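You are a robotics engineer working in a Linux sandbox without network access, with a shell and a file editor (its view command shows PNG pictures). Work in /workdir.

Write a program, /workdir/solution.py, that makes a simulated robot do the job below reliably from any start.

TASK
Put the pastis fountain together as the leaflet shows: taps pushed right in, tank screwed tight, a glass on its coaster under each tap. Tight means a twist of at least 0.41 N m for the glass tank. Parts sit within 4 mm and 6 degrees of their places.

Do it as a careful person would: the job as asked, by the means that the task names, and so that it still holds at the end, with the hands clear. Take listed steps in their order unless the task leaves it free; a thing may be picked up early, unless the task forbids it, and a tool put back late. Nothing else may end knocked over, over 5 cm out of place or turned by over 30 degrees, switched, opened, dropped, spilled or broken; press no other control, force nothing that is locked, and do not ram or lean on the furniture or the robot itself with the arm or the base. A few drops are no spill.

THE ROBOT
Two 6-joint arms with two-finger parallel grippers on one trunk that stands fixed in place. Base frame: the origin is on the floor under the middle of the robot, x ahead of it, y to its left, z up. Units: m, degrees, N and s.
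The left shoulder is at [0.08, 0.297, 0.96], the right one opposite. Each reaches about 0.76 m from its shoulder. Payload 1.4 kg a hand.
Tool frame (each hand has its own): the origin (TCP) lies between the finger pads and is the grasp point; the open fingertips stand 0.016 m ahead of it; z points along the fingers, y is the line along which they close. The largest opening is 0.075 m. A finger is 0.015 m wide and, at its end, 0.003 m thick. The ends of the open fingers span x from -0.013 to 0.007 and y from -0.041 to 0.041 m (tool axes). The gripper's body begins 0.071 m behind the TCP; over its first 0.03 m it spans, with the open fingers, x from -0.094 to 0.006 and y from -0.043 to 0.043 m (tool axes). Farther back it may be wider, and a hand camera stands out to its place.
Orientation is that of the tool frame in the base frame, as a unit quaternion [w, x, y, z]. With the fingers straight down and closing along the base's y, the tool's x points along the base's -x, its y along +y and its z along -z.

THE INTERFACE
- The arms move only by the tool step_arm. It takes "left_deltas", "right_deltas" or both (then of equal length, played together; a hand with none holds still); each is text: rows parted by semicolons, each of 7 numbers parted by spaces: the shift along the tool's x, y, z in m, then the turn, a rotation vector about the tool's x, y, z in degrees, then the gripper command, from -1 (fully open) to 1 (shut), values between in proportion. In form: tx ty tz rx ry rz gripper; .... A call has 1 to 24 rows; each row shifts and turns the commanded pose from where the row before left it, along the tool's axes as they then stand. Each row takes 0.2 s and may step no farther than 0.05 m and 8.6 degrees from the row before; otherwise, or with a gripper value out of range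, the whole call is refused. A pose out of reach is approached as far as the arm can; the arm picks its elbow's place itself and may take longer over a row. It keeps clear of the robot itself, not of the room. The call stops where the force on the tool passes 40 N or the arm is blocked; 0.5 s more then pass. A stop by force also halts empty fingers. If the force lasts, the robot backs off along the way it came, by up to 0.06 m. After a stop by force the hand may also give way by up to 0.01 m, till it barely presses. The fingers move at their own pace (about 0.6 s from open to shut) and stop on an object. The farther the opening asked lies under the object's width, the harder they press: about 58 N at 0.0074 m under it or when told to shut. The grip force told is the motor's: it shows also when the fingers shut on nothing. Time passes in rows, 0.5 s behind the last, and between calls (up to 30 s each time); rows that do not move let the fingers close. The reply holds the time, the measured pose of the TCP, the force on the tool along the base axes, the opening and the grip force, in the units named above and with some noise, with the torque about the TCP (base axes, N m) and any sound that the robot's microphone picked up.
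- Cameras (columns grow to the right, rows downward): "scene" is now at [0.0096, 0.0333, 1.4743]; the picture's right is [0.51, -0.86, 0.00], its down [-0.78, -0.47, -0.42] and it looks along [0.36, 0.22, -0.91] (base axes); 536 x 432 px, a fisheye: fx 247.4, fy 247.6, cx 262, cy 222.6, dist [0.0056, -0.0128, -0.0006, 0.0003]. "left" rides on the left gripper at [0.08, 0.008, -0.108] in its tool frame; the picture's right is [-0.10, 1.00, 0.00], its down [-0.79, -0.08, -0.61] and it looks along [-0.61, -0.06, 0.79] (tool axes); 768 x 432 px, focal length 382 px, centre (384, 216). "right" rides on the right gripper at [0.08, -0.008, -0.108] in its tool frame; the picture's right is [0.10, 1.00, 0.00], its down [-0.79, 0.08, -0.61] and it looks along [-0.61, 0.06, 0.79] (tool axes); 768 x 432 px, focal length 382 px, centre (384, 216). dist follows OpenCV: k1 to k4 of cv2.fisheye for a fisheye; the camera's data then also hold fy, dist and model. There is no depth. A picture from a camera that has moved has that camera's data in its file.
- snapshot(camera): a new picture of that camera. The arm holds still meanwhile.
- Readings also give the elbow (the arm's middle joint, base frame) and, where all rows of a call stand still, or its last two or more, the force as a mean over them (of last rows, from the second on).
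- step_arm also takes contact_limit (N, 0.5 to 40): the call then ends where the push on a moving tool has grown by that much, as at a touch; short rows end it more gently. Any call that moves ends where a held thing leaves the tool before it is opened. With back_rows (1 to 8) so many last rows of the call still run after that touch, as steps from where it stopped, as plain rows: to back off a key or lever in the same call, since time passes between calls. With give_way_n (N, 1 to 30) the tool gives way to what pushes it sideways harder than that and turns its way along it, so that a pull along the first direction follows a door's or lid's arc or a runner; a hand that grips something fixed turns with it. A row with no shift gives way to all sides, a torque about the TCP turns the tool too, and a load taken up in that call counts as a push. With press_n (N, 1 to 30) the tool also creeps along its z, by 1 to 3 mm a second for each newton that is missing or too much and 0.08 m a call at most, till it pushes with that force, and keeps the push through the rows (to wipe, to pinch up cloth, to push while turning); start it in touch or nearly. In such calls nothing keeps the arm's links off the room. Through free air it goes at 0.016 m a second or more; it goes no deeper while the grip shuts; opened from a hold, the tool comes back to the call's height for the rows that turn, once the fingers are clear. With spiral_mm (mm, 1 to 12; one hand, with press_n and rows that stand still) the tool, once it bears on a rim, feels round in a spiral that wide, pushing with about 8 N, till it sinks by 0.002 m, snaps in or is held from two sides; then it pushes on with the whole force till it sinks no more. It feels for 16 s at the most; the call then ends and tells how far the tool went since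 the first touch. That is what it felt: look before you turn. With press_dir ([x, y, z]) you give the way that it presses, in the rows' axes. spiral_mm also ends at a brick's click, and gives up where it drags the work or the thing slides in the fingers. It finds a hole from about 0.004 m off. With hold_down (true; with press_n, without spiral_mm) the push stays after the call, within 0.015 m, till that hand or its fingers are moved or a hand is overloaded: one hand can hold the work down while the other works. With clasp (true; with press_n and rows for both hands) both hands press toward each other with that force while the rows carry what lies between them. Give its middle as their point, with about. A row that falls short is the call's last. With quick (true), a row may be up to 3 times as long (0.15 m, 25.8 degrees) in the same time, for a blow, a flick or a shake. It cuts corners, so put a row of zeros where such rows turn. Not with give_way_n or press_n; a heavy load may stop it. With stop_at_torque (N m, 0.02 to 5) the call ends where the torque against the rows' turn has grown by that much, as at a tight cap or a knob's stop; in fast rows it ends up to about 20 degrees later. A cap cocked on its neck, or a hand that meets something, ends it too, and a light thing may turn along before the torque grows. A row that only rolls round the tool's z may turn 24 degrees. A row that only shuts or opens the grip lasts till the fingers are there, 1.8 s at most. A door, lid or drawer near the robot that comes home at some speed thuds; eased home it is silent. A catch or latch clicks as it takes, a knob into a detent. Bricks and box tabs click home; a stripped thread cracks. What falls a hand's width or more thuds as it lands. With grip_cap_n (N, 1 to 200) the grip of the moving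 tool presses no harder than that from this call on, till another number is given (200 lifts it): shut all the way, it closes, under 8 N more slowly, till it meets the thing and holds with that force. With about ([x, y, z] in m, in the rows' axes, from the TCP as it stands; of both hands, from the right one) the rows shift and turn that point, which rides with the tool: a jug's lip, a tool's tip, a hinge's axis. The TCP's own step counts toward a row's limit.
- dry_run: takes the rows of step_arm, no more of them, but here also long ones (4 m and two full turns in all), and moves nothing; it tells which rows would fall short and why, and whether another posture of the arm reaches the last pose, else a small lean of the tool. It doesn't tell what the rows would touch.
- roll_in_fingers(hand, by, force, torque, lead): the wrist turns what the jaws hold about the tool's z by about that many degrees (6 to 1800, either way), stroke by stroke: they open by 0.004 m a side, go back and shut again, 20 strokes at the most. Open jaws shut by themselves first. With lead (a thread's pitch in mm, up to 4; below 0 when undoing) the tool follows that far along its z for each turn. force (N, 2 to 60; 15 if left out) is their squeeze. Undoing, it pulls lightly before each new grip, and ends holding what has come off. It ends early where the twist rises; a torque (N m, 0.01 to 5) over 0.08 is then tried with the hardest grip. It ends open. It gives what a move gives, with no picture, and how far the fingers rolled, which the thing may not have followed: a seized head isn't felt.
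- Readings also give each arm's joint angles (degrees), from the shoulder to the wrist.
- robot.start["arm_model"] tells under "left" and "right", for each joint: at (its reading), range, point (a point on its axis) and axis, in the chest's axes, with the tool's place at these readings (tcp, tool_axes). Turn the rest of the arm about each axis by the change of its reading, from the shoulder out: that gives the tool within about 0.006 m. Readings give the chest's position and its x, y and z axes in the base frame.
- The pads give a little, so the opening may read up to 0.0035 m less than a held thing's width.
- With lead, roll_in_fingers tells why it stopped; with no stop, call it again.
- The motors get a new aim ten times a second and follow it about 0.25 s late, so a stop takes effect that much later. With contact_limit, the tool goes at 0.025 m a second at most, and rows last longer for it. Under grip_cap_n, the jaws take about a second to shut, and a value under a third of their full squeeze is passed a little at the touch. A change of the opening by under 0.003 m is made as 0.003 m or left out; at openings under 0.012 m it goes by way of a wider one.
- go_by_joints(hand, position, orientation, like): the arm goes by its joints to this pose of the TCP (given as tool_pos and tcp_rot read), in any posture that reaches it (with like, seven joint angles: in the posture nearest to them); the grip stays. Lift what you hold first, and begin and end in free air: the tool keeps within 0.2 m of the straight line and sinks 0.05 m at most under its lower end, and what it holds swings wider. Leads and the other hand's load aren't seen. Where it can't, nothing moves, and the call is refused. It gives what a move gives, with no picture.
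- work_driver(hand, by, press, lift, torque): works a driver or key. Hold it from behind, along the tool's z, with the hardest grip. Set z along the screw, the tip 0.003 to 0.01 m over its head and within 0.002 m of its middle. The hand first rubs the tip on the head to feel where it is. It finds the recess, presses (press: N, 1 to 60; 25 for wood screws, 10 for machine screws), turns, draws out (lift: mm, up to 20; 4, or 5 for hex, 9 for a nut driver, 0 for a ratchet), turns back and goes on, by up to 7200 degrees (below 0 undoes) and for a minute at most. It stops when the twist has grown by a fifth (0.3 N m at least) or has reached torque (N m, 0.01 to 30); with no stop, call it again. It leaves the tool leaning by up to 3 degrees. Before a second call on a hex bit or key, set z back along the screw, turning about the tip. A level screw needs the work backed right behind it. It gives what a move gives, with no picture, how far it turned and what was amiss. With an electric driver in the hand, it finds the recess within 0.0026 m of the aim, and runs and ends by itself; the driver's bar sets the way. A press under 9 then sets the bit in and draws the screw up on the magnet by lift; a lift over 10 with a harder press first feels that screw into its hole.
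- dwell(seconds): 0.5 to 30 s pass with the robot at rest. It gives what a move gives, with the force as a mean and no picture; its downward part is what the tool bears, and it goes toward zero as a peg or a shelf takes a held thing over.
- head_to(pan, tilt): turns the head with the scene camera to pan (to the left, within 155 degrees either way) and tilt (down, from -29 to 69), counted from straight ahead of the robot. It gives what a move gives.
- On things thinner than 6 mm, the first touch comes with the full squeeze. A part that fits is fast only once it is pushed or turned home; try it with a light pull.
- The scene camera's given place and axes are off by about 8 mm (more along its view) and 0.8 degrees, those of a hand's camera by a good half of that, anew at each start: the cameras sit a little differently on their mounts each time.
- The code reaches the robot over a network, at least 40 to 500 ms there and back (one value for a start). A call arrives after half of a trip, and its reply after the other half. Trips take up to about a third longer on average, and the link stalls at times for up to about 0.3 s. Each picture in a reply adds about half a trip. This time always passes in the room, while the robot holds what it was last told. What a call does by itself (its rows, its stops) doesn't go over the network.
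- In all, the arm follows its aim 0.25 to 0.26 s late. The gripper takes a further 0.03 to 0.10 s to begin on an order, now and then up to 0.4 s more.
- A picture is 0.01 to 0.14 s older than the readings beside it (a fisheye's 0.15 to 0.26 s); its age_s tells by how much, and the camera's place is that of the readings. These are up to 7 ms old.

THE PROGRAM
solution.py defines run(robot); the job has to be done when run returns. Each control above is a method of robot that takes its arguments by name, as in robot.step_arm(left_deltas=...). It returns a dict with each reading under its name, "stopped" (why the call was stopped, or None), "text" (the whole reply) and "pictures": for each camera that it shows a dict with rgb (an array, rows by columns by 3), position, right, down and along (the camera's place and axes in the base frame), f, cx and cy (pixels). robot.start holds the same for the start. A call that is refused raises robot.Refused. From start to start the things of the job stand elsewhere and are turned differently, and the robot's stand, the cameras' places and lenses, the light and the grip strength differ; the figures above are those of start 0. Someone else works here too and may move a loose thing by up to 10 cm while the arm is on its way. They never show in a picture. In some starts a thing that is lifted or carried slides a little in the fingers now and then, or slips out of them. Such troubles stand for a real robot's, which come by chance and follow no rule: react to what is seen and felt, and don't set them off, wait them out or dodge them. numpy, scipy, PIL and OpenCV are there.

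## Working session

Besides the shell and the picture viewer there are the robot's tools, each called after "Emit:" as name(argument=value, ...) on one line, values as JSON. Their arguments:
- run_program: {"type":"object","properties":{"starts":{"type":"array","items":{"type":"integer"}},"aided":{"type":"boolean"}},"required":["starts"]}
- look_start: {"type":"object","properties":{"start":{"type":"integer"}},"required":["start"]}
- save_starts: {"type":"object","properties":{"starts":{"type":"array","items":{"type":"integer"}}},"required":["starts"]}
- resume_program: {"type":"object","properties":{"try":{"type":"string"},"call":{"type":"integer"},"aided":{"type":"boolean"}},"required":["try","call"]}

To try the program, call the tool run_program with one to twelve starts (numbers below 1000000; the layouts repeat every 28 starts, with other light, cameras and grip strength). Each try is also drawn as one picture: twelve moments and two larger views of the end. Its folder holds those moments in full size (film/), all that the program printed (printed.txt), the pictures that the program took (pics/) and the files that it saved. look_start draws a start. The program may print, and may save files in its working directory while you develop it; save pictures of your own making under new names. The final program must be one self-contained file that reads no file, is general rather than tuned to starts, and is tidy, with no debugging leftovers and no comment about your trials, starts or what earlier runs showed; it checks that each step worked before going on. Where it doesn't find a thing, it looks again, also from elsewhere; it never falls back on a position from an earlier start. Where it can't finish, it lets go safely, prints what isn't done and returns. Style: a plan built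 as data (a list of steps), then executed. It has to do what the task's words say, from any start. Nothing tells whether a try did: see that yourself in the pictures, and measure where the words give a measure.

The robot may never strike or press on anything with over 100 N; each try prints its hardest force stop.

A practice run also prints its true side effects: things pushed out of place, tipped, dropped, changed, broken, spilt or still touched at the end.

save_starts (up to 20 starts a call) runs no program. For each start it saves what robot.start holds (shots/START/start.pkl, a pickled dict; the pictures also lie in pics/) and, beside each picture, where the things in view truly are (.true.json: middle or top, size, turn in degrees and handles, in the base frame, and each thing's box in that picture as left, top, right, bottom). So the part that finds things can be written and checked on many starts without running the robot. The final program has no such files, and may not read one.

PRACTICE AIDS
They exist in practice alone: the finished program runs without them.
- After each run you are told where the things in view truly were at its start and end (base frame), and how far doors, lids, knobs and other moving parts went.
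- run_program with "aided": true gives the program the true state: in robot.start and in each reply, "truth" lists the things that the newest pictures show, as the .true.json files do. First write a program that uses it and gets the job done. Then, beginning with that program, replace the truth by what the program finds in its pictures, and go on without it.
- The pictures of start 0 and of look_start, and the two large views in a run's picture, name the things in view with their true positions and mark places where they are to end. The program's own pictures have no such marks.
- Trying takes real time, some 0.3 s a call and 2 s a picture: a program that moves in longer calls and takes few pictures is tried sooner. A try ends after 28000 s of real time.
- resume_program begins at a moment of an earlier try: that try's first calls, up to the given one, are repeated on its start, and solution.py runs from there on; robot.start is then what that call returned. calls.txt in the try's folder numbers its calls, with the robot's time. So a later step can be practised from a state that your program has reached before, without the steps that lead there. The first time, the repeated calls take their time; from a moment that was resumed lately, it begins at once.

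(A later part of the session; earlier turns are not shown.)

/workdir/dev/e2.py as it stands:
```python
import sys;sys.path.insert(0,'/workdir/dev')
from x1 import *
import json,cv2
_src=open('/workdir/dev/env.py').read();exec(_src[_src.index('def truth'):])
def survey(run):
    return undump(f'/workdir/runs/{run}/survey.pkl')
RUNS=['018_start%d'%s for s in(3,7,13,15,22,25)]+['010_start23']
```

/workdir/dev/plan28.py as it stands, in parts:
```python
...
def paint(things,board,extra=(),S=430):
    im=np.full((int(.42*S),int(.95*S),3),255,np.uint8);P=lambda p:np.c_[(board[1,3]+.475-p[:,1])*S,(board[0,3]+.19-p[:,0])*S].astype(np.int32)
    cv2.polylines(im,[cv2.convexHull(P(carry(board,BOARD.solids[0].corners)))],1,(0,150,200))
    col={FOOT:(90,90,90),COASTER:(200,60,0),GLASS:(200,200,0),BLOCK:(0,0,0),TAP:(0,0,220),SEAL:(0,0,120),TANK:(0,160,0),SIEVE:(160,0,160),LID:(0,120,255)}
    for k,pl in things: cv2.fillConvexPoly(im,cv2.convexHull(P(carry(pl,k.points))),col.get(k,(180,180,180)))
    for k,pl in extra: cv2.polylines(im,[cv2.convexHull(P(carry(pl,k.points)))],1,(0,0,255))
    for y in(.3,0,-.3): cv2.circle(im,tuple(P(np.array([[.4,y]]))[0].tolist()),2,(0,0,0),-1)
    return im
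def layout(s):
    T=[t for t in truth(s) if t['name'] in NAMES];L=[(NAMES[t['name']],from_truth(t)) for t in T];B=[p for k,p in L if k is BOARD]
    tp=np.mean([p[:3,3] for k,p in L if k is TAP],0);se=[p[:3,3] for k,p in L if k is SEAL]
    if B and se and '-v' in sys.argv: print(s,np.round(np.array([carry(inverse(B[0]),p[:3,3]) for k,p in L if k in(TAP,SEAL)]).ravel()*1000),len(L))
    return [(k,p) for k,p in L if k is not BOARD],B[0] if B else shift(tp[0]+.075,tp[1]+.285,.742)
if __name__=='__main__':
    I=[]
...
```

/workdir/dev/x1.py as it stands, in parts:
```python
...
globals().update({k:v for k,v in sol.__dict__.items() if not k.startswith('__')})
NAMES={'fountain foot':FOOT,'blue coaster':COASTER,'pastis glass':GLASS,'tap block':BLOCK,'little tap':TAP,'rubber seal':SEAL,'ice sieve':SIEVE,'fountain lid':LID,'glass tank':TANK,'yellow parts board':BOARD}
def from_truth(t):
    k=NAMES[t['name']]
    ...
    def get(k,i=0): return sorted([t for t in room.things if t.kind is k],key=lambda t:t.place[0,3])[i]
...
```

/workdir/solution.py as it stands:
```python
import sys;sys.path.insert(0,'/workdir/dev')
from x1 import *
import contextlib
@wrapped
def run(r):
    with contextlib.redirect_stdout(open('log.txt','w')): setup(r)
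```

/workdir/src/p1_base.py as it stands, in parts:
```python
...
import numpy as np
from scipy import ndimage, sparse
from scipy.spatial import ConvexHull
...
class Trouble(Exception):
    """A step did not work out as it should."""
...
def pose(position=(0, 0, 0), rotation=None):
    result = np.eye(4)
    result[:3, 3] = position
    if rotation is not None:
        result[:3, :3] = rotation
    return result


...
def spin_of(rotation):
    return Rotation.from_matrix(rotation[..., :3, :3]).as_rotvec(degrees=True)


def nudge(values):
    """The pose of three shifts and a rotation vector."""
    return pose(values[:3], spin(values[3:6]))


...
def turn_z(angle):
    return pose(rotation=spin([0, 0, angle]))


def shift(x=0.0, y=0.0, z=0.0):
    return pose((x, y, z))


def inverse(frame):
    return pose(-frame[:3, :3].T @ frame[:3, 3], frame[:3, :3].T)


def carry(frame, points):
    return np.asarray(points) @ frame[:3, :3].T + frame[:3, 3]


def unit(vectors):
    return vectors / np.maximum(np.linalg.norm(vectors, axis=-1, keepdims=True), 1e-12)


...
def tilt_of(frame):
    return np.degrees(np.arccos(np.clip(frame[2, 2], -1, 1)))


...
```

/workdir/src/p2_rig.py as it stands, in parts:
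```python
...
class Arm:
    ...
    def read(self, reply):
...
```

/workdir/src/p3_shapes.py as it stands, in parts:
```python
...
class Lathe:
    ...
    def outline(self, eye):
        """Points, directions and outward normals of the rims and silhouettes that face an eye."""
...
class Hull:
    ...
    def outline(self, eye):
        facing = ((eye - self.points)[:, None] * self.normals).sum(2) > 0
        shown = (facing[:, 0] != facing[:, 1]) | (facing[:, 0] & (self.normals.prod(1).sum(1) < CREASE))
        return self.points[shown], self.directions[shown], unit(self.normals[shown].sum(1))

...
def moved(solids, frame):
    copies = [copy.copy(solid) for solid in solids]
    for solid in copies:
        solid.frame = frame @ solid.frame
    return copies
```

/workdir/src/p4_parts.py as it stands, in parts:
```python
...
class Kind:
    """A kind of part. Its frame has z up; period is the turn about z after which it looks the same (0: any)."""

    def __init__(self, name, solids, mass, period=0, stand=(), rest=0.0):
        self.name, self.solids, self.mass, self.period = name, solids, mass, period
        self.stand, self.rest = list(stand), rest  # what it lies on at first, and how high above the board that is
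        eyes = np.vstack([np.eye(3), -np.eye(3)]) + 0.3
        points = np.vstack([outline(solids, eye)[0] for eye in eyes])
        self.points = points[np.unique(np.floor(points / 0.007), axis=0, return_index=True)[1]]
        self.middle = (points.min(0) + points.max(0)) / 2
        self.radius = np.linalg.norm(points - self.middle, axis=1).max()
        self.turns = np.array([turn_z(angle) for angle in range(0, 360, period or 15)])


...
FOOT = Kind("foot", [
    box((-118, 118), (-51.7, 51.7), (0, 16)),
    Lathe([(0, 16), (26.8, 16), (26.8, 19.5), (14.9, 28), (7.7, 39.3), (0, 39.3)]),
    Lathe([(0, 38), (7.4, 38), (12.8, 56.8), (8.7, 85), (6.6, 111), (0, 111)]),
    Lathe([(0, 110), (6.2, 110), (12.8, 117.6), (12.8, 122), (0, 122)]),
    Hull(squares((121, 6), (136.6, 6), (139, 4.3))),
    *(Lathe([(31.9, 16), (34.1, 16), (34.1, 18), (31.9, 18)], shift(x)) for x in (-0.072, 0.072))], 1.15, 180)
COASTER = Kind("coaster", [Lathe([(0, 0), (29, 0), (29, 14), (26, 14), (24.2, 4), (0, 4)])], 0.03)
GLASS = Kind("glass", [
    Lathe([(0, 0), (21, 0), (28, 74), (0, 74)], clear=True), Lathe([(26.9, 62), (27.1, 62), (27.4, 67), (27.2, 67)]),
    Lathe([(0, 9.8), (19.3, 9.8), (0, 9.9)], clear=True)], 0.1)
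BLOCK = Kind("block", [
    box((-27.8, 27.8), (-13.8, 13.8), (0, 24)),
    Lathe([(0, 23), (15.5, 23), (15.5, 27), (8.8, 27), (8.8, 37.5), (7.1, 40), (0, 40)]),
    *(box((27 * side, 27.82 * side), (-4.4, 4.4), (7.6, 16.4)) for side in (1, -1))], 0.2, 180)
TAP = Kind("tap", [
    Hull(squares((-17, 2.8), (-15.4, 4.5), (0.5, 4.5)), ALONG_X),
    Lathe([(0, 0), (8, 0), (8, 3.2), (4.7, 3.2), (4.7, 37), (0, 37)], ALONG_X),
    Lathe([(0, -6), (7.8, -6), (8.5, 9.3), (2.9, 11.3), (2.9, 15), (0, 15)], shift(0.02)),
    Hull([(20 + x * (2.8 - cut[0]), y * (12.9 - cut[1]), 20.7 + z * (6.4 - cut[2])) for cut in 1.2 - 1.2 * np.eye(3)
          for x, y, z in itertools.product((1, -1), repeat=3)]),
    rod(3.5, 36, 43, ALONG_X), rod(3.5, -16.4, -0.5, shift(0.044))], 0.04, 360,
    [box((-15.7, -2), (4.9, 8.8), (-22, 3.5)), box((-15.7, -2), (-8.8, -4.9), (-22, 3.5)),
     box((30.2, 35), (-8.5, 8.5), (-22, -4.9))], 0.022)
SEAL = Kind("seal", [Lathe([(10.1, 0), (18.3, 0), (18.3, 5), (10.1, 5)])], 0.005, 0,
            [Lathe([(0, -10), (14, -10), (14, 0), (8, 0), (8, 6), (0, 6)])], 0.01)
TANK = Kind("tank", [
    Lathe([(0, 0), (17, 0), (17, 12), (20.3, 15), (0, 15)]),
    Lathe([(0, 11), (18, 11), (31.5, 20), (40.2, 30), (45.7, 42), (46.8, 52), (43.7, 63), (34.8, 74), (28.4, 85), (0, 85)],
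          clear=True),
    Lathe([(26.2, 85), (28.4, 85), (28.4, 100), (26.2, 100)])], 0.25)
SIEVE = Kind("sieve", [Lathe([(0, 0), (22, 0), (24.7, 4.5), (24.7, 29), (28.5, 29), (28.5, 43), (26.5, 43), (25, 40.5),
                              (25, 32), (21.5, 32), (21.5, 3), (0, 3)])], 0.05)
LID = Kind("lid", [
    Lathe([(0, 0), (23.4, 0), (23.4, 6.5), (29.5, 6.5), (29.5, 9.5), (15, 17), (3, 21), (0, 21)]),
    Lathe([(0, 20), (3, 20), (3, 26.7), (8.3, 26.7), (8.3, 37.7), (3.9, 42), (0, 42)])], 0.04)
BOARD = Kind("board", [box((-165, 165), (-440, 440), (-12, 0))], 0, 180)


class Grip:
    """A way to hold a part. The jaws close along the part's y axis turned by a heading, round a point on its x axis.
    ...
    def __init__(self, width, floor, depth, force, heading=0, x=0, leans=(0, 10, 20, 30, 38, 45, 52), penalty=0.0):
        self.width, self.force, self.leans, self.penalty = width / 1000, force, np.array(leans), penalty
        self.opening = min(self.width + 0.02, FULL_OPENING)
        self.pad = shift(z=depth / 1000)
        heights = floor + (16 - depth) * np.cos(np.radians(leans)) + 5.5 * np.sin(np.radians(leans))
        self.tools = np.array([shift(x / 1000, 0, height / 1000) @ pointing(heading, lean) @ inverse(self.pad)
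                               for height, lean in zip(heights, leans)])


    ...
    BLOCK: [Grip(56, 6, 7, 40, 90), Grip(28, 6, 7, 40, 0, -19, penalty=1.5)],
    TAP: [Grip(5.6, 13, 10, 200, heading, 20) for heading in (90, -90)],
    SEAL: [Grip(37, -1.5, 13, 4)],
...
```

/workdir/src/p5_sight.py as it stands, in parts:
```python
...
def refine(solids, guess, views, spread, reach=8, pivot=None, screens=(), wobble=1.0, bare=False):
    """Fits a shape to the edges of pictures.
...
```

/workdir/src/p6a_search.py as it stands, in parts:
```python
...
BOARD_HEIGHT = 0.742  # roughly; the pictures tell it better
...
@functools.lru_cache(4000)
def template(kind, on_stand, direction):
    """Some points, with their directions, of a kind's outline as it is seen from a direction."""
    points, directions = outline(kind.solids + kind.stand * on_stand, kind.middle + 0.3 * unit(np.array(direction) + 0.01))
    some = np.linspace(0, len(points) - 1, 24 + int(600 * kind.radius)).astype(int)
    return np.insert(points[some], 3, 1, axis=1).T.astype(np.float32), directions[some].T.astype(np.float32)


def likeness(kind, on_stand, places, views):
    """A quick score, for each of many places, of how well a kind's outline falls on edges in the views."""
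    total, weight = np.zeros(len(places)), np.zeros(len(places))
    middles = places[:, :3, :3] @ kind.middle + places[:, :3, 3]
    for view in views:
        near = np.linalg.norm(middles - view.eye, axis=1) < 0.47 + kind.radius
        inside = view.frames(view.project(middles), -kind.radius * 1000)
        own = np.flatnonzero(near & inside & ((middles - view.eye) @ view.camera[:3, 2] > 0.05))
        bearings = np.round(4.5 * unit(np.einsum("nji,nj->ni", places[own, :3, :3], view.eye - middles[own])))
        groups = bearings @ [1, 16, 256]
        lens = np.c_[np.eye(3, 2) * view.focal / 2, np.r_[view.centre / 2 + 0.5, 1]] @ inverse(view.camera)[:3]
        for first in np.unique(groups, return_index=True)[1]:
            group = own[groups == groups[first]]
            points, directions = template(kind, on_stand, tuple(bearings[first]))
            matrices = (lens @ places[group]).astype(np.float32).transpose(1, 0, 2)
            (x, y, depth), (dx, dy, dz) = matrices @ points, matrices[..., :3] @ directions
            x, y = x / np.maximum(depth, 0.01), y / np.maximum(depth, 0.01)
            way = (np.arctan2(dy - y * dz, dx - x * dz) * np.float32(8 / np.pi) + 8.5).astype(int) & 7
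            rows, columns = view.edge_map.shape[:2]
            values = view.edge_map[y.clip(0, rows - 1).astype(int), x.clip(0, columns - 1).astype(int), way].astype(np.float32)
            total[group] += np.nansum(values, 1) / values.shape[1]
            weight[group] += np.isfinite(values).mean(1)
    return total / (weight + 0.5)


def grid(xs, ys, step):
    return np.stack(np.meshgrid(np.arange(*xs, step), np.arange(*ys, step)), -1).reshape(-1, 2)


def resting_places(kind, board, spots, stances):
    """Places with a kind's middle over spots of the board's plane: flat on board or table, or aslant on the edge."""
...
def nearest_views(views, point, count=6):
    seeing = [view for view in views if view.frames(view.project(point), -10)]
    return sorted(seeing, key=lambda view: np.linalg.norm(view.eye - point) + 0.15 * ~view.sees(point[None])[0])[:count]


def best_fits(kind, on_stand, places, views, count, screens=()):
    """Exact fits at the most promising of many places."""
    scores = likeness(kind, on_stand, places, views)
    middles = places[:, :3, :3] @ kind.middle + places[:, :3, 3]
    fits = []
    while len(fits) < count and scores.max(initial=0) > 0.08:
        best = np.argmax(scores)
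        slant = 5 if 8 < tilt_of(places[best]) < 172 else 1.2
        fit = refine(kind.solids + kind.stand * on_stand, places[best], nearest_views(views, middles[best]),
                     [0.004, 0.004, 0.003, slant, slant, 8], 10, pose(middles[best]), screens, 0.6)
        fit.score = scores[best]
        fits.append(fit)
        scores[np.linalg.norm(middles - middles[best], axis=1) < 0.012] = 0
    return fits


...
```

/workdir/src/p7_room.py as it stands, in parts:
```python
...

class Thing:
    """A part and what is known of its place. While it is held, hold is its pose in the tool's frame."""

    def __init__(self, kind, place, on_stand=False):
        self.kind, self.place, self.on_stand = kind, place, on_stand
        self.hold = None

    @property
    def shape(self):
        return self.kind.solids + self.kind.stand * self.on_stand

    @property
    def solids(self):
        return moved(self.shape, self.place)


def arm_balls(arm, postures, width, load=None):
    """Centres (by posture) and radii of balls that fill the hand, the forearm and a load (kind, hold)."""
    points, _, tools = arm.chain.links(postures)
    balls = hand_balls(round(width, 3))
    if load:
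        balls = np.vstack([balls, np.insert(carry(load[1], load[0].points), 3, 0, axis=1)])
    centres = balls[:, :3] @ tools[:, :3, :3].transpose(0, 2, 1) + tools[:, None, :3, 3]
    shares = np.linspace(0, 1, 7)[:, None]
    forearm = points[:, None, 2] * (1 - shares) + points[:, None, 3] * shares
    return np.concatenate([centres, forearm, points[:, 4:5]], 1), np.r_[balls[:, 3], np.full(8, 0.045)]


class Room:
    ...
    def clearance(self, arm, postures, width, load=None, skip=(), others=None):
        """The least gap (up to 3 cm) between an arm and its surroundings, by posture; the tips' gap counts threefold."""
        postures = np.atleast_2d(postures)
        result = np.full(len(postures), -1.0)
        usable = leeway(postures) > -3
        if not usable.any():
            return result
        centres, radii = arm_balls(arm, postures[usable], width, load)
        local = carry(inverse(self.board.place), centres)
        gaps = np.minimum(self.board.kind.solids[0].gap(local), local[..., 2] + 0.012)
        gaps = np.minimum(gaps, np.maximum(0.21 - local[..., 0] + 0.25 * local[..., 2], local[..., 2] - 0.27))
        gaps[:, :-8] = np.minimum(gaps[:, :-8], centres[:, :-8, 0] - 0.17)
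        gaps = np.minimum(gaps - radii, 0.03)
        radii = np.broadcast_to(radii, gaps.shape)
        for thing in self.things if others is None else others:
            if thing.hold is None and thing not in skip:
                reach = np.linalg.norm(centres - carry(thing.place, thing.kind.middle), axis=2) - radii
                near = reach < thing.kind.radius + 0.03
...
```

View /workdir/dev/a.png

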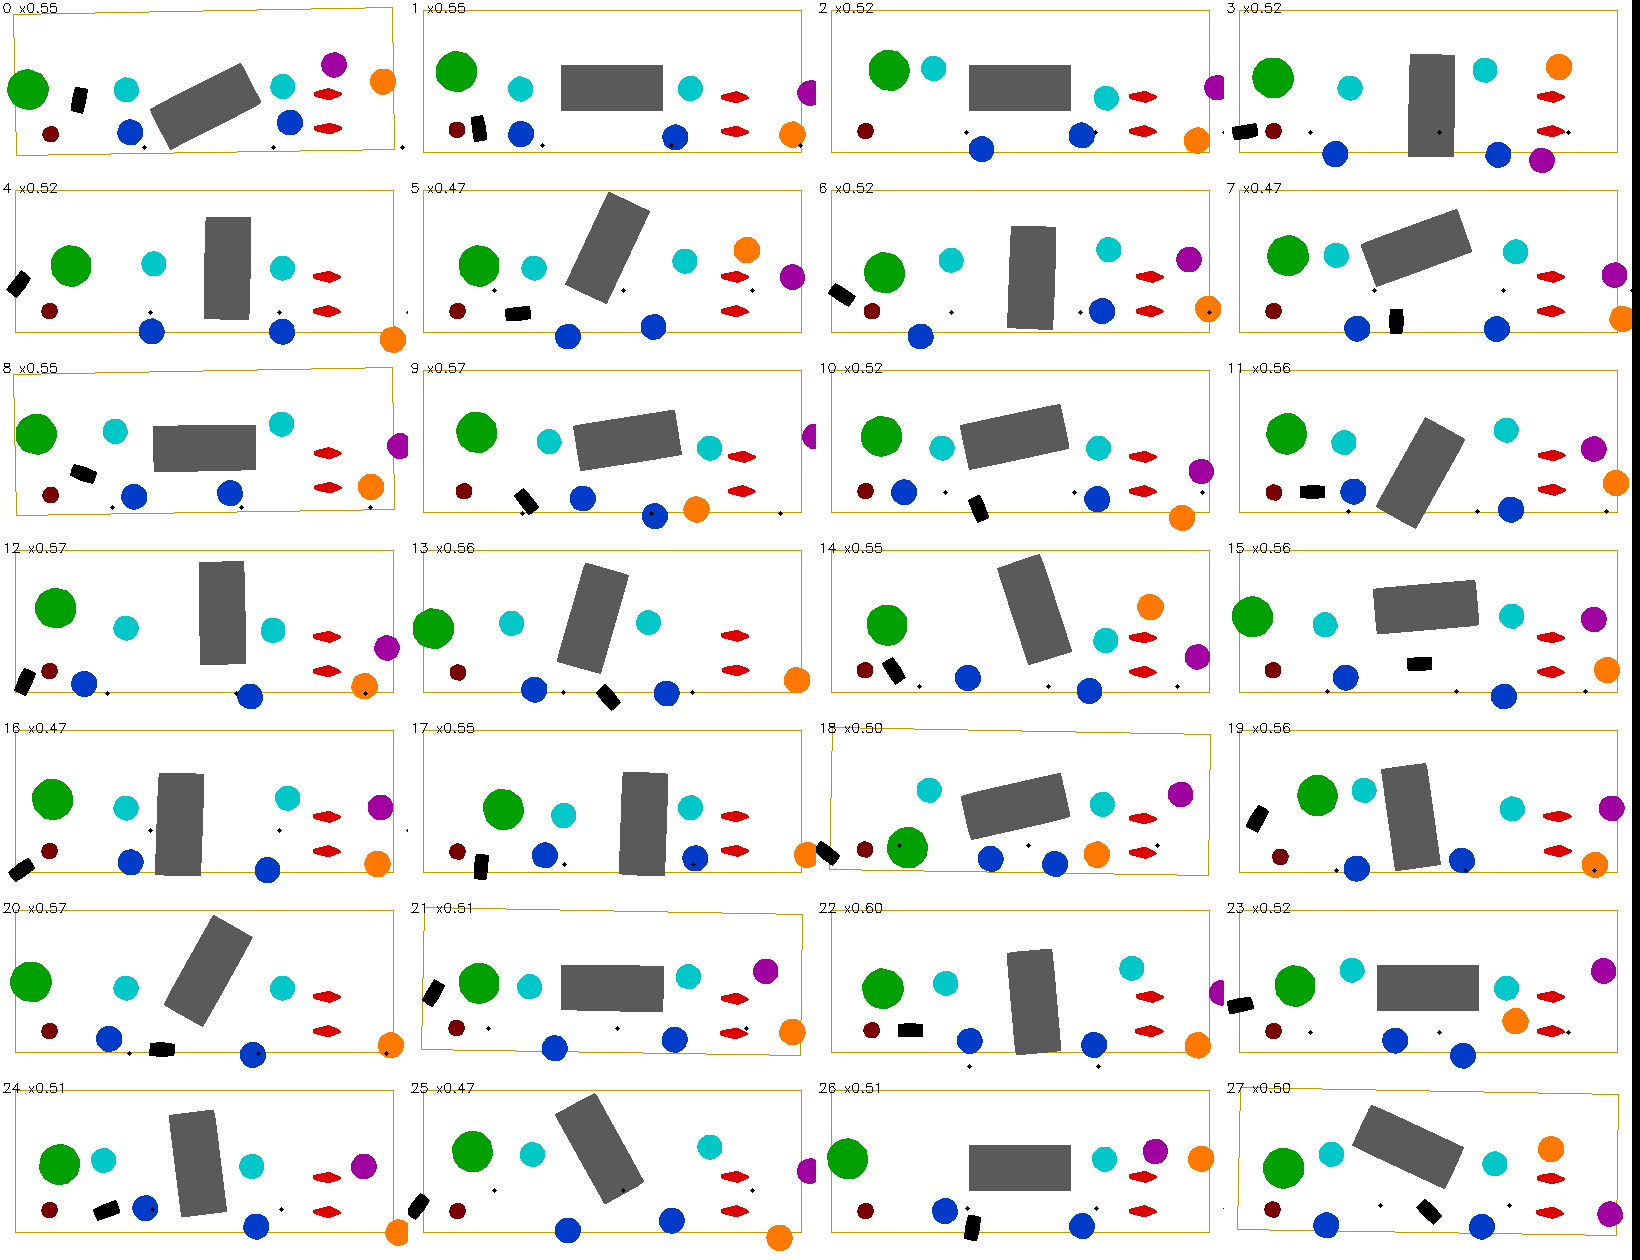

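```bash
cd /workdir && sed -i 's/tp\[1\]+.285/tp[1]+.27/' dev/plan28.py && python3 - <<'E'
s=open('src/p4_parts.py').read()
s=s.replace('''    """A kind of part. Its frame has z up; period is the turn about z after which it looks the same (0: any)."""

    def __init__(self, name, solids, mass, period=0, stand=(), rest=0.0):
        self.name, self.solids, self.mass, self.period = name, solids, mass, period
        self.stand, self.rest = list(stand), rest  # what it lies on at first, and how high above the board that is
''','''    """A kind of part, with z up in its frame.

    clarity is the share of its outline that pictures usually show, period the turn about z after which it looks
    the same (0: any), and stand the solids of the holder that it comes on.
    """

    def __init__(self, name, solids, mass=0.0, clarity=1.0, period=0, stand=()):
        self.name, self.solids, self.mass, self.clarity = name, solids, mass, clarity
        self.period, self.stand = period, list(stand)
''')
s=s.replace("for x in (-0.072, 0.072))], 1.15, 180)","for x in (-0.072, 0.072))], 1.15, 0.6, 180)")
s=s.replace("(24.2, 4), (0, 4)])], 0.03)","(24.2, 4), (0, 4)])], 0.03, 0.75)")
s=s.replace("clear=True)], 0.1)","clear=True)], 0.1, 0.45)")
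s=s.replace("for side in (1, -1))], 0.2, 180)","for side in (1, -1))], 0.28, 0.52, 180)")
s=s.replace("shift(0.044))], 0.04, 360,","shift(0.044))], 0.04, 0.48, 360,")
s=s.replace("(-22, -4.9))], 0.022)","(-22, -4.9))])")
s=s.replace("(10.1, 5)])], 0.005, 0,","(10.1, 5)])], 0.005, 0.68, 0,")
s=s.replace("(8, 6), (0, 6)])], 0.01)","(8, 6), (0, 6)])])")
s=s.replace("(26.2, 100)])], 0.25)","(26.2, 100)])], 0.3, 0.57)")
s=s.replace("(0, 3)])], 0.05)","(0, 3)])], 0.05, 0.62)")
s=s.replace("(0, 42)])], 0.04)","(0, 42)])], 0.04, 0.72)")
s=s.replace('''BOARD = Kind("board", [box((-165, 165), (-440, 440), (-12, 0))], 0, 180)
''','''BOARD = box((-165, 165), (-440, 440), (-12, 0))
STANDS = [(SEAL, shift(-0.115, 0.36, 0.01)), (TAP, shift(-0.115, -0.27, 0.022) @ turn_z(-90)),
          (TAP, shift(-0.035, -0.27, 0.022) @ turn_z(-90))]  # where the board holds parts
FITTINGS = [(Kind("holder", kind.stand), place) for kind, place in STANDS] + [(Kind("stud", [rod(8, 0, 12)]), shift(-0.01, 0.31))]
''')
s=s.replace("TAP: [Grip(5.6, 13, 10, 200, heading, 20) for heading in (90, -90)],","""TAP: [Grip(width, floor, 10, 200, heading, 20, range(-20, 53, 8), penalty)
          for width, floor, headings, penalty in ((5.6, 13, (90, -90), 0), (25.8, 14, (0, 180), 0.5)) for heading in headings],""")
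s=s.replace("5.5 * np.sin(np.radians(leans))","5.5 * abs(np.sin(np.radians(leans)))")
open('src/p4_parts.py','w').write(s)

s=open('src/p6a_search.py').read()
s=s.replace('''def template(kind, on_stand, direction):
    """Some points, with their directions, of a kind's outline as it is seen from a direction."""
    points, directions = outline(kind.solids + kind.stand * on_stand, kind.middle + 0.3 * unit(np.array(direction) + 0.01))
    some = np.linspace(0, len(points) - 1, 24 + int(600 * kind.radius)).astype(int)
''','''def template(kind, on_stand, direction, count):
    """Some points, with their directions, of a kind's outline as it is seen from a direction."""
    points, directions = outline(kind.solids + kind.stand * on_stand, kind.middle + 0.3 * unit(np.array(direction) + 0.01))
    some = np.linspace(0, len(points) - 1, count).astype(int)
''')
s=s.replace("def likeness(kind, on_stand, places, views):","def likeness(kind, on_stand, places, views, count):")
s=s.replace("tuple(bearings[first]))","tuple(bearings[first]), count)")
s=s[:s.index("def best_fits")]+'''def best_fits(kind, on_stand, places, views, count):
    """Exact fits at the most promising of many places."""
    places = places[np.argsort(-likeness(kind, on_stand, places, views, 20))[:3000]]
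    scores = likeness(kind, on_stand, places, views, 40 + int(600 * kind.radius))
    middles = places[:, :3, :3] @ kind.middle + places[:, :3, 3]
    fits = []
    while len(fits) < count and scores.max(initial=0) > 0.08:
        best = np.argmax(scores)
        slant = 5 if 8 < tilt_of(places[best]) < 172 else 1.2
        fits.append(refine(kind.solids + kind.stand * on_stand, places[best], nearest_views(views, middles[best]),
                           [0.004, 0.004, 0.003, slant, slant, 8], 10, pose(middles[best]), wobble=0.6))
        scores[np.linalg.norm(middles - middles[best], axis=1) < 0.012] = 0
    return fits


class Thing:
    """A part and what is known of its place. While it is held, hold is its pose in the tool's frame."""

    def __init__(self, kind, place, on_stand=False):
        self.kind, self.place, self.on_stand = kind, place, on_stand
        self.hold = None

    @property
    def shape(self):
        return self.kind.solids + self.kind.stand * self.on_stand

    @property
    def solids(self):
        return moved(self.shape, self.place)

    @property
    def middle(self):
        return carry(self.place, self.kind.middle)

    def overlaps(self, other):
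        return any(gap(moved(first.kind.solids, first.place), np.vstack([carry(second.place, second.kind.points), second.middle])).min() < -0.002
                   for first, second in ((self, other), (other, self)))


def pick_out(wanted, fits, known=()):
    """Things for a list of kinds, from the clearest of the fits (kind, on_stand, fit) that do not overlap."""
    found = []
    for kind, on_stand, fit in sorted(fits, key=lambda own: -own[2].support / own[0].clarity):
        thing = Thing(kind, fit.place, on_stand)
        missing = wanted.count(kind) > sum(other.kind is kind for other in found)
        if missing and fit.support > 0.62 * kind.clarity and not any(map(thing.overlaps, found + list(known))):
            found.append(thing)
    return found


def loose_fits(kind, board, spots, views, stances=None):
    """Fits of a kind that lies loose with its middle over one of the spots of the board's plane."""
    stances = stances or [turn_z(yaw) for yaw in range(0, kind.period or 1, 5 if kind is FOOT else 15)]
    return [(kind, False, fit) for fit in best_fits(kind, False, resting_places(kind, board, spots, stances), views, 5)]


def board_under(things):
    """The board's pose, from the parts on its holders and those that stand flat on it."""
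    held = sorted((thing for thing in things if thing.on_stand), key=lambda thing: (thing.kind is TAP, thing.place[0, 3]))
    seen, own = np.array([thing.place[:3, 3] for thing in held]), np.array([place[:3, 3] for _, place in STANDS])
    rough = shift(*(seen - own).mean(0))
    flat = [thing.place[:3, 3] for thing in things if not thing.on_stand and tilt_of(thing.place) < 4
            and abs(thing.place[2, 3] - rough[2, 3]) < 0.006]

    def misses(values):
        board = rough @ nudge(values)
        return np.r_[(carry(board, own) - seen).ravel(), carry(inverse(board), np.reshape(flat, (-1, 3)))[:, 2], 0.001 * values[3:5]]

    result = optimize.least_squares(misses, np.zeros(6), x_scale=[0.001] * 3 + [0.2] * 3, gtol=1e-12)
    if abs(result.fun).max() > 0.008:
        raise Trouble("the board's holders do not show")
    return rough @ nudge(result.x)


def find_parts(wanted, views):
    """The board's pose and the things for a list of kinds."""
    fits = []
    for kind, stand in dict(STANDS).items():
        places = np.array([shift(x, y, BOARD_HEIGHT) @ stand for x, y in grid((0.3, 0.7), (-0.2, 0.4), 0.005)])
        fits += [(kind, True, fit) for fit in best_fits(kind, True, places, views, 4)]
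    things = pick_out(wanted, fits)
    if len(things) == len(STANDS):
        board = board_under(things)
        for kind in dict.fromkeys(kind for kind in wanted if not kind.stand):
            spots = grid((-0.13, 0.13), (-0.2, 0.2), 0.006) if kind is FOOT else grid((-0.23, 0.19), (-0.51, 0.51), 0.005)
            fits += loose_fits(kind, board, spots, views)
        things = pick_out(wanted, fits)
    missing = [kind.name for kind in set(wanted) if wanted.count(kind) > sum(thing.kind is kind for thing in things)]
    if missing:
        raise Trouble("not found: " + ", ".join(missing))
    return board_under(things), things
'''
open('src/p6a_search.py','w').write(s)
s=open('src/p1_base.py').read()
s=s.replace("from scipy import ndimage, sparse","from scipy import ndimage, optimize, sparse")
open('src/p1_base.py','w').write(s)
s=open('src/p7_room.py').read()
s=s[:s.index("class Thing:")]+s[s.index("def arm_balls"):]
s=s.replace("local = carry(inverse(self.board.place), centres)","local = carry(inverse(self.board), centres)").replace("self.board.kind.solids[0].gap(local)","BOARD.gap(local)")
open('src/p7_room.py','w').write(s)
s=open('dev/x1.py').read()
s=s.replace("'yellow parts board':BOARD}","'yellow parts board':BOARD}\nWANTED=[FOOT,COASTER,COASTER,GLASS,GLASS,BLOCK,TAP,TAP,SEAL,TANK,SIEVE,LID]")
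open('dev/x1.py','w').write(s)
s=open('dev/plan28.py').read().replace("BOARD.solids[0].corners","BOARD.corners");open('dev/plan28.py','w').write(s)
E
cat > dev/t15.py <<'E'
from e2 import *
def report(T,board,things):
    out=[]
    for t in things:
        C=np.array([x['centre'] for x in T if NAMES.get(x['name']) is t.kind]);d=np.linalg.norm(C-t.middle,axis=1).min()*1000 if len(C) else -1
        out.append('%s %.0f'%(t.kind.name,d)+(' T%d'%tilt_of(t.place) if tilt_of(t.place)>3 else ''))
    tb=[t for t in T if t['name']=='yellow parts board']
    return ('board %s %s '%((board[:3,3]-[*tb[0]['centre'][:2],.742])*1000,spin_of(board)) if tb else '')+' | '.join(out)
if __name__=='__main__':
  for run in [RUNS[int(i)] for i in sys.argv[1].split(',')]:
    V,T,P=survey(run);t0=time.time()
    try: b,th=find_parts(WANTED,V);print(run,'%.0fs'%(time.time()-t0),report(T,b,th))
    except Trouble as e: print(run,e)
E
cd dev && export OMP_NUM_THREADS=1 && (python3 t15.py 0,1,2 > /tmp/a.txt 2>&1 & python3 t15.py 3,4,5,6 > /tmp/b.txt 2>&1; wait; cat /tmp/a.txt /tmp/b.txt)
```

```text
018_start3 32s board [-1.28 -0.39 -1.44] [-0.11  0.94  0.34] tap 2 | sieve 2 T21 | glass 2 | tap 2 | foot 1 | seal 3 | coaster 2 T23 | coaster 3 T24 | tank 4 | lid 3 | block 3 | glass 2
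018_start7 25s board [-2.93  0.14  0.97] [-0.01  1.04 -0.02] foot 2 | block 4 | tank 3 | seal 5 | coaster 5 | glass 2 | sieve 3 | coaster 4 | lid 4 T28 | tap 4 | glass 2 | tap 3
018_start13 25s board [-3.78 -0.08 -0.79] [-0.15  1.04  0.61] block 4 T19 | tank 4 | sieve 1 | coaster 3 | seal 4 | coaster 4 T25 | lid 3 | tap 3 | foot 1 | tap 2 | glass 2 | glass 3
018_start15 32s board [-3.25  1.2   0.83] [ 0.05  0.9  -0.38] seal 5 | coaster 4 | tank 3 | coaster 4 T20 | foot 2 | sieve 2 | block 3 | lid 3 | tap 3 | tap 3 | glass 3 | glass 2
018_start22 24s board [-0.3   0.34 -2.66] [-0.    0.47 -0.14] sieve 3 T29 | tap 3 | seal 1 | tap 2 | foot 3 | coaster 2 | block 2 | coaster 2 | lid 2 | tank 2 | glass 3 | glass 4
018_start25 27s board [-2.81 -0.31 -0.18] [-0.05  0.98  0.08] tap 2 | coaster 3 | seal 4 | coaster 4 | block 3 T20 | tap 3 | foot 2 | glass 2 | glass 3 | tank 3 | lid 4 T26 | sieve 2 T21
010_start23 26s board [-1.98  1.99  0.81] [ 0.05  0.77 -0.23] tap 3 | glass 2 | lid 3 | coaster 4 T21 | block 4 | sieve 2 | tap 4 | seal 4 | foot 2 | tank 3 | glass 3 | coaster 4
```

```bash
cd /workdir && ls runs | tr '\n' ' '; for r in 013 014; do echo; echo "== $r"; tail -n +4 runs/${r}_start23/solution.py; done; grep -v "^$" runs/013_start23/printed.txt | cut -c1-220 | head -40
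```

```text
002_start1 004_start0 005_start23 006_start1 006_start7 007_start0 007_start14 007_start23 008_start0 008_start14 008_start23 009_start23 010_start23 011_start23 012_start23 013_start23 014_start23 015_start23 016_start23 017_start23 018_start13 018_start15 018_start22 018_start25 018_start3 018_start7 
== 013
def run(r):
    rig,room,g,seat=setup(r);go,err,show,get,tru=helpers(rig,room);pic,refit,rehold,take,drop,push,park=skills(rig,room)
    L,R=rig.arms['left'],rig.arms['right'];foot=get(FOOT);block=get(BLOCK);a=R;tap=a.load
    goal=lambda h,z=0: block.place@seat@shift(h,0,z)@inverse(tap.hold)
    def rel(): 
        M=inverse(block.place@seat)@a.tool@tap.hold;return np.r_[M[:3,3]*1000,spin_of(M)]
    def see():
        v=pic(a);f=refine(tap.kind.solids,v.tool@tap.hold,[v],[.001,.0004,.001,1,1,1],6);b=refine(block.shape,block.place,[v],[.005,.005,.003,1,1,1.5],20,screens=moved(tap.kind.solids,f.place))
        M=inverse(b.place@seat)@f.place;print('   seen',np.r_[M[:3,3]*1000,spin_of(M)],'%.2f %.2f'%(f.support,b.support),[t['centre'] for t in r.truth if t['name'] in('little tap','tap block')])
    d=-(block.place@seat)[:3,0]
    for F in (5,9,11):
        push(a,F*d,a.tool[:3,3]);show(a,'F%d'%F,goal(0))
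    see();print(rig.reply['text'][:200])
    for F in (0,-2,-3,-4,-5,-6):
        push(a,F*d,a.tool[:3,3]);show(a,'F%d'%F,goal(0))
        if F<-2: see()
        if rel()[0]>6: break
    for h in (.003,-.002): rig.line(a,goal(h),free=False)
    push(a,5*d,a.tool[:3,3]);push(a,0*d);see()
    drop(a,g);tap.place=block.place@seat
    # squeeze between lever and spigot
    G=block.place@seat@shift(-.007,0,.024)@inverse(g.pad@inverse(g.pad))@(pose(rotation=(tap.place[:3,:3].T@a.tool[:3,:3])))@shift(z=-.008)
    rig.fingers(a,.075);rig.line(a,G@shift(z=-.03));rig.line(a,G);rig.settle(a,G,.001);checkpoint(r,(rig,room,g,seat),'straddle')
    for F in (10,20,35,200):
        rig.fingers(a,0,F);show(a,'squeeze',G);print(rig.reply['text'][:100])
    pic(a);tru(TAP);rig.fingers(a,.075);rig.line(a,G@shift(z=-.04));pic(a);tru(TAP);tru(BLOCK);checkpoint(r,(rig,room,g,seat),'tap done')

== 014
def run(r):
    rig,room,g,seat=setup(r);go,err,show,get,tru=helpers(rig,room);pic,refit,rehold,take,drop,push,park=skills(rig,room)
    L,R=rig.arms['left'],rig.arms['right'];foot=get(FOOT);block=get(BLOCK);park(R)
    def put(t,seat,hs):
        c,a,g,H=best_hold(room,t,block.place@seat,.03,['left']);print(c,g.width,H[:3,2]);take(a,t,g,H);tru(t.kind)
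        T=block.place@seat@t.kind.turns@inverse(t.hold);i=np.argmin(hold_costs(room,a,T,g,.02,[t]));S=seat@t.kind.turns[i]
        goal=lambda h: block.place@S@shift(z=h)@inverse(t.hold)
        go(a,goal(hs[0]));v=pic(a);rehold(a,v,g);refit(block,v,(.002,.002,.0015,.6,.6,1),t.solids);pt=t.hold[:3,3]
        rig.line(a,goal(hs[1]));rig.settle(a,goal(hs[1]),point=pt);v=pic(a);rehold(a,v,g);refit(block,v,(.001,.001,.001,.4,.4,1),t.solids);tru(t.kind)
        rig.settle(a,goal(hs[1]),point=pt);show(a,'over',goal(0))
        for h in hs[2:]: rig.line(a,goal(h),free=False);show(a,'down',goal(0))
        v=pic(a);rehold(a,v,g);tru(t.kind);return a,g
    t=get(SEAL);a,g=put(t,shift(z=.027),(.028,.017,.008,0,-.002));drop(a,g);pic(a);tru(SEAL)
    t=get(TANK);a,g=put(t,shift(z=.032),(.025,.013,.006,.002));checkpoint(r,(rig,room,g),'tank on')
123 F5 p [-0.25  2.32  0.7   0.29  0.09  1.1 ] lag [ 1.29 -0.52  0.6  -4.63 -3.65  1.21] F [-2.6 -6.6 -0.7] T [-0.01 -0.02 -0.01] w 4.9 57N  
124 F9 p [-0.95  4.19  0.81  0.66 -0.19  1.21] lag [ 2.5  -0.1  -0.85 -7.14 -6.99  2.32] F [-1.8 -9.7  0. ] T [-0.06 -0.05  0.  ] w 4.9 57N  
125 F11 p [-0.72  5.29  0.91  0.88 -0.38  1.3 ] lag [ 3.21 -0.52 -0.34 -9.21 -8.6   2.92] F [ -3.8 -12.2  -2.2] T [-0.09 -0.07 -0.01] w 4.9 57N  
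   seen [ 0.04 -0.55 -0.14  0.42  0.03  0.74] 0.46 0.66 [[0.502, 0.025, 0.884], [0.502, -0.018, 0.881], [0.482, -0.26, 0.771]]
taken
127 F0 p [-0.16  0.14  0.19  0.11 -0.41  1.1 ] lag [ 0.26 -0.14  0.25 -0.88 -0.56  0.45] F [1.4 1.  0.6] T [-0.05  0.04 -0.02] w 4.9 57N  
128 F-2 p [ 1.3  -4.08  0.03 -0.21 -0.44  0.63] lag [-0.25 -0.24  0.79  0.67  1.34 -0.35] F [-1.  -0.3 -0.4] T [0.13 0.01 0.02] w 4.9 57N  
129 F-3 p [ 1.72 -6.85  0.33 -0.53 -0.52  0.45] lag [-0.76 -0.14  0.83  1.46  2.15 -0.5 ] F [3.3 5.2 1.6] T [0.19 0.05 0.05] w 4.9 57N  
   seen [ 3.41 -0.58 -0.03  0.57 -0.37  0.44] 0.46 0.65 [[0.502, 0.025, 0.884], [0.502, -0.021, 0.881], [0.482, -0.26, 0.771]]
   seen [ 0.21 -0.72 -0.15  0.49  0.31 -0.29] 0.46 0.63 [[0.502, 0.025, 0.884], [0.501, -0.018, 0.881], [0.482, -0.26, 0.771]]
CHECKPOINT straddle call 144
145 squeeze p [ 0.71 -2.12  5.4  -0.29 -0.57 -0.13] lag [-0.24 -0.61  0.12 -0.57 -0.38 -0.09] F [-0.2 -0.1 -1.6] T [-0.03 -0.05 -0.01] w 58.6 9N  
clock: 176.9
left_tool_pos: [0.2476, 0.4926, 0.9697]
left_tcp_rot: [0.028, -0.403, 0.915, 0.011]
lef
146 squeeze p [ 0.41 -2.2   5.31 -0.2  -0.54 -0.12] lag [-0.22 -0.35 -0.41 -0.28 -0.29 -0.08] F [-4.4 -3.9 -2.2] T [ 0.   -0.1   0.01] w 58.0 16N  
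clock: 178.2
left_tool_pos: [0.2476, 0.4926, 0.9697]
left_tcp_rot: [0.028, -0.403, 0.915, 0.011]
lef
147 squeeze p [ 0.52 -2.12  5.68 -0.18 -0.7  -0.12] lag [-0.25 -0.1  -0.82  0.03 -0.38 -0.09] F [1.9 3.4 1.3] T [-0.07  0.05  0.  ] w 57.7 31N  
clock: 179.5
left_tool_pos: [0.2476, 0.4926, 0.9697]
left_tcp_rot: [0.028, -0.403, 0.915, 0.011]
lef
148 squeeze p [ 0.33 -2.39  5.38 -0.21 -0.62  0.07] lag [-0.22 -0.03 -1.    0.11 -0.29  0.12] F [-4.3 -2.1 -3.3] T [-0.32  0.    0.  ] w 57.1 57N  
clock: 180.3
left_tool_pos: [0.2476, 0.4926, 0.9697]
left_tcp_rot: [0.028, -0.403, 0.915, 0.011]
lef
   truth tap [0.501, -0.019, 0.882] -91.0 3
   truth tap [0.482, -0.26, 0.771] -90.0 0
   truth tap [0.501, -0.018, 0.88] -91.0 2
   truth tap [0.482, -0.26, 0.771] -90.0 0
   truth block [0.502, 0.025, 0.884] -90.0 0
CHECKPOINT tap done call 153
```

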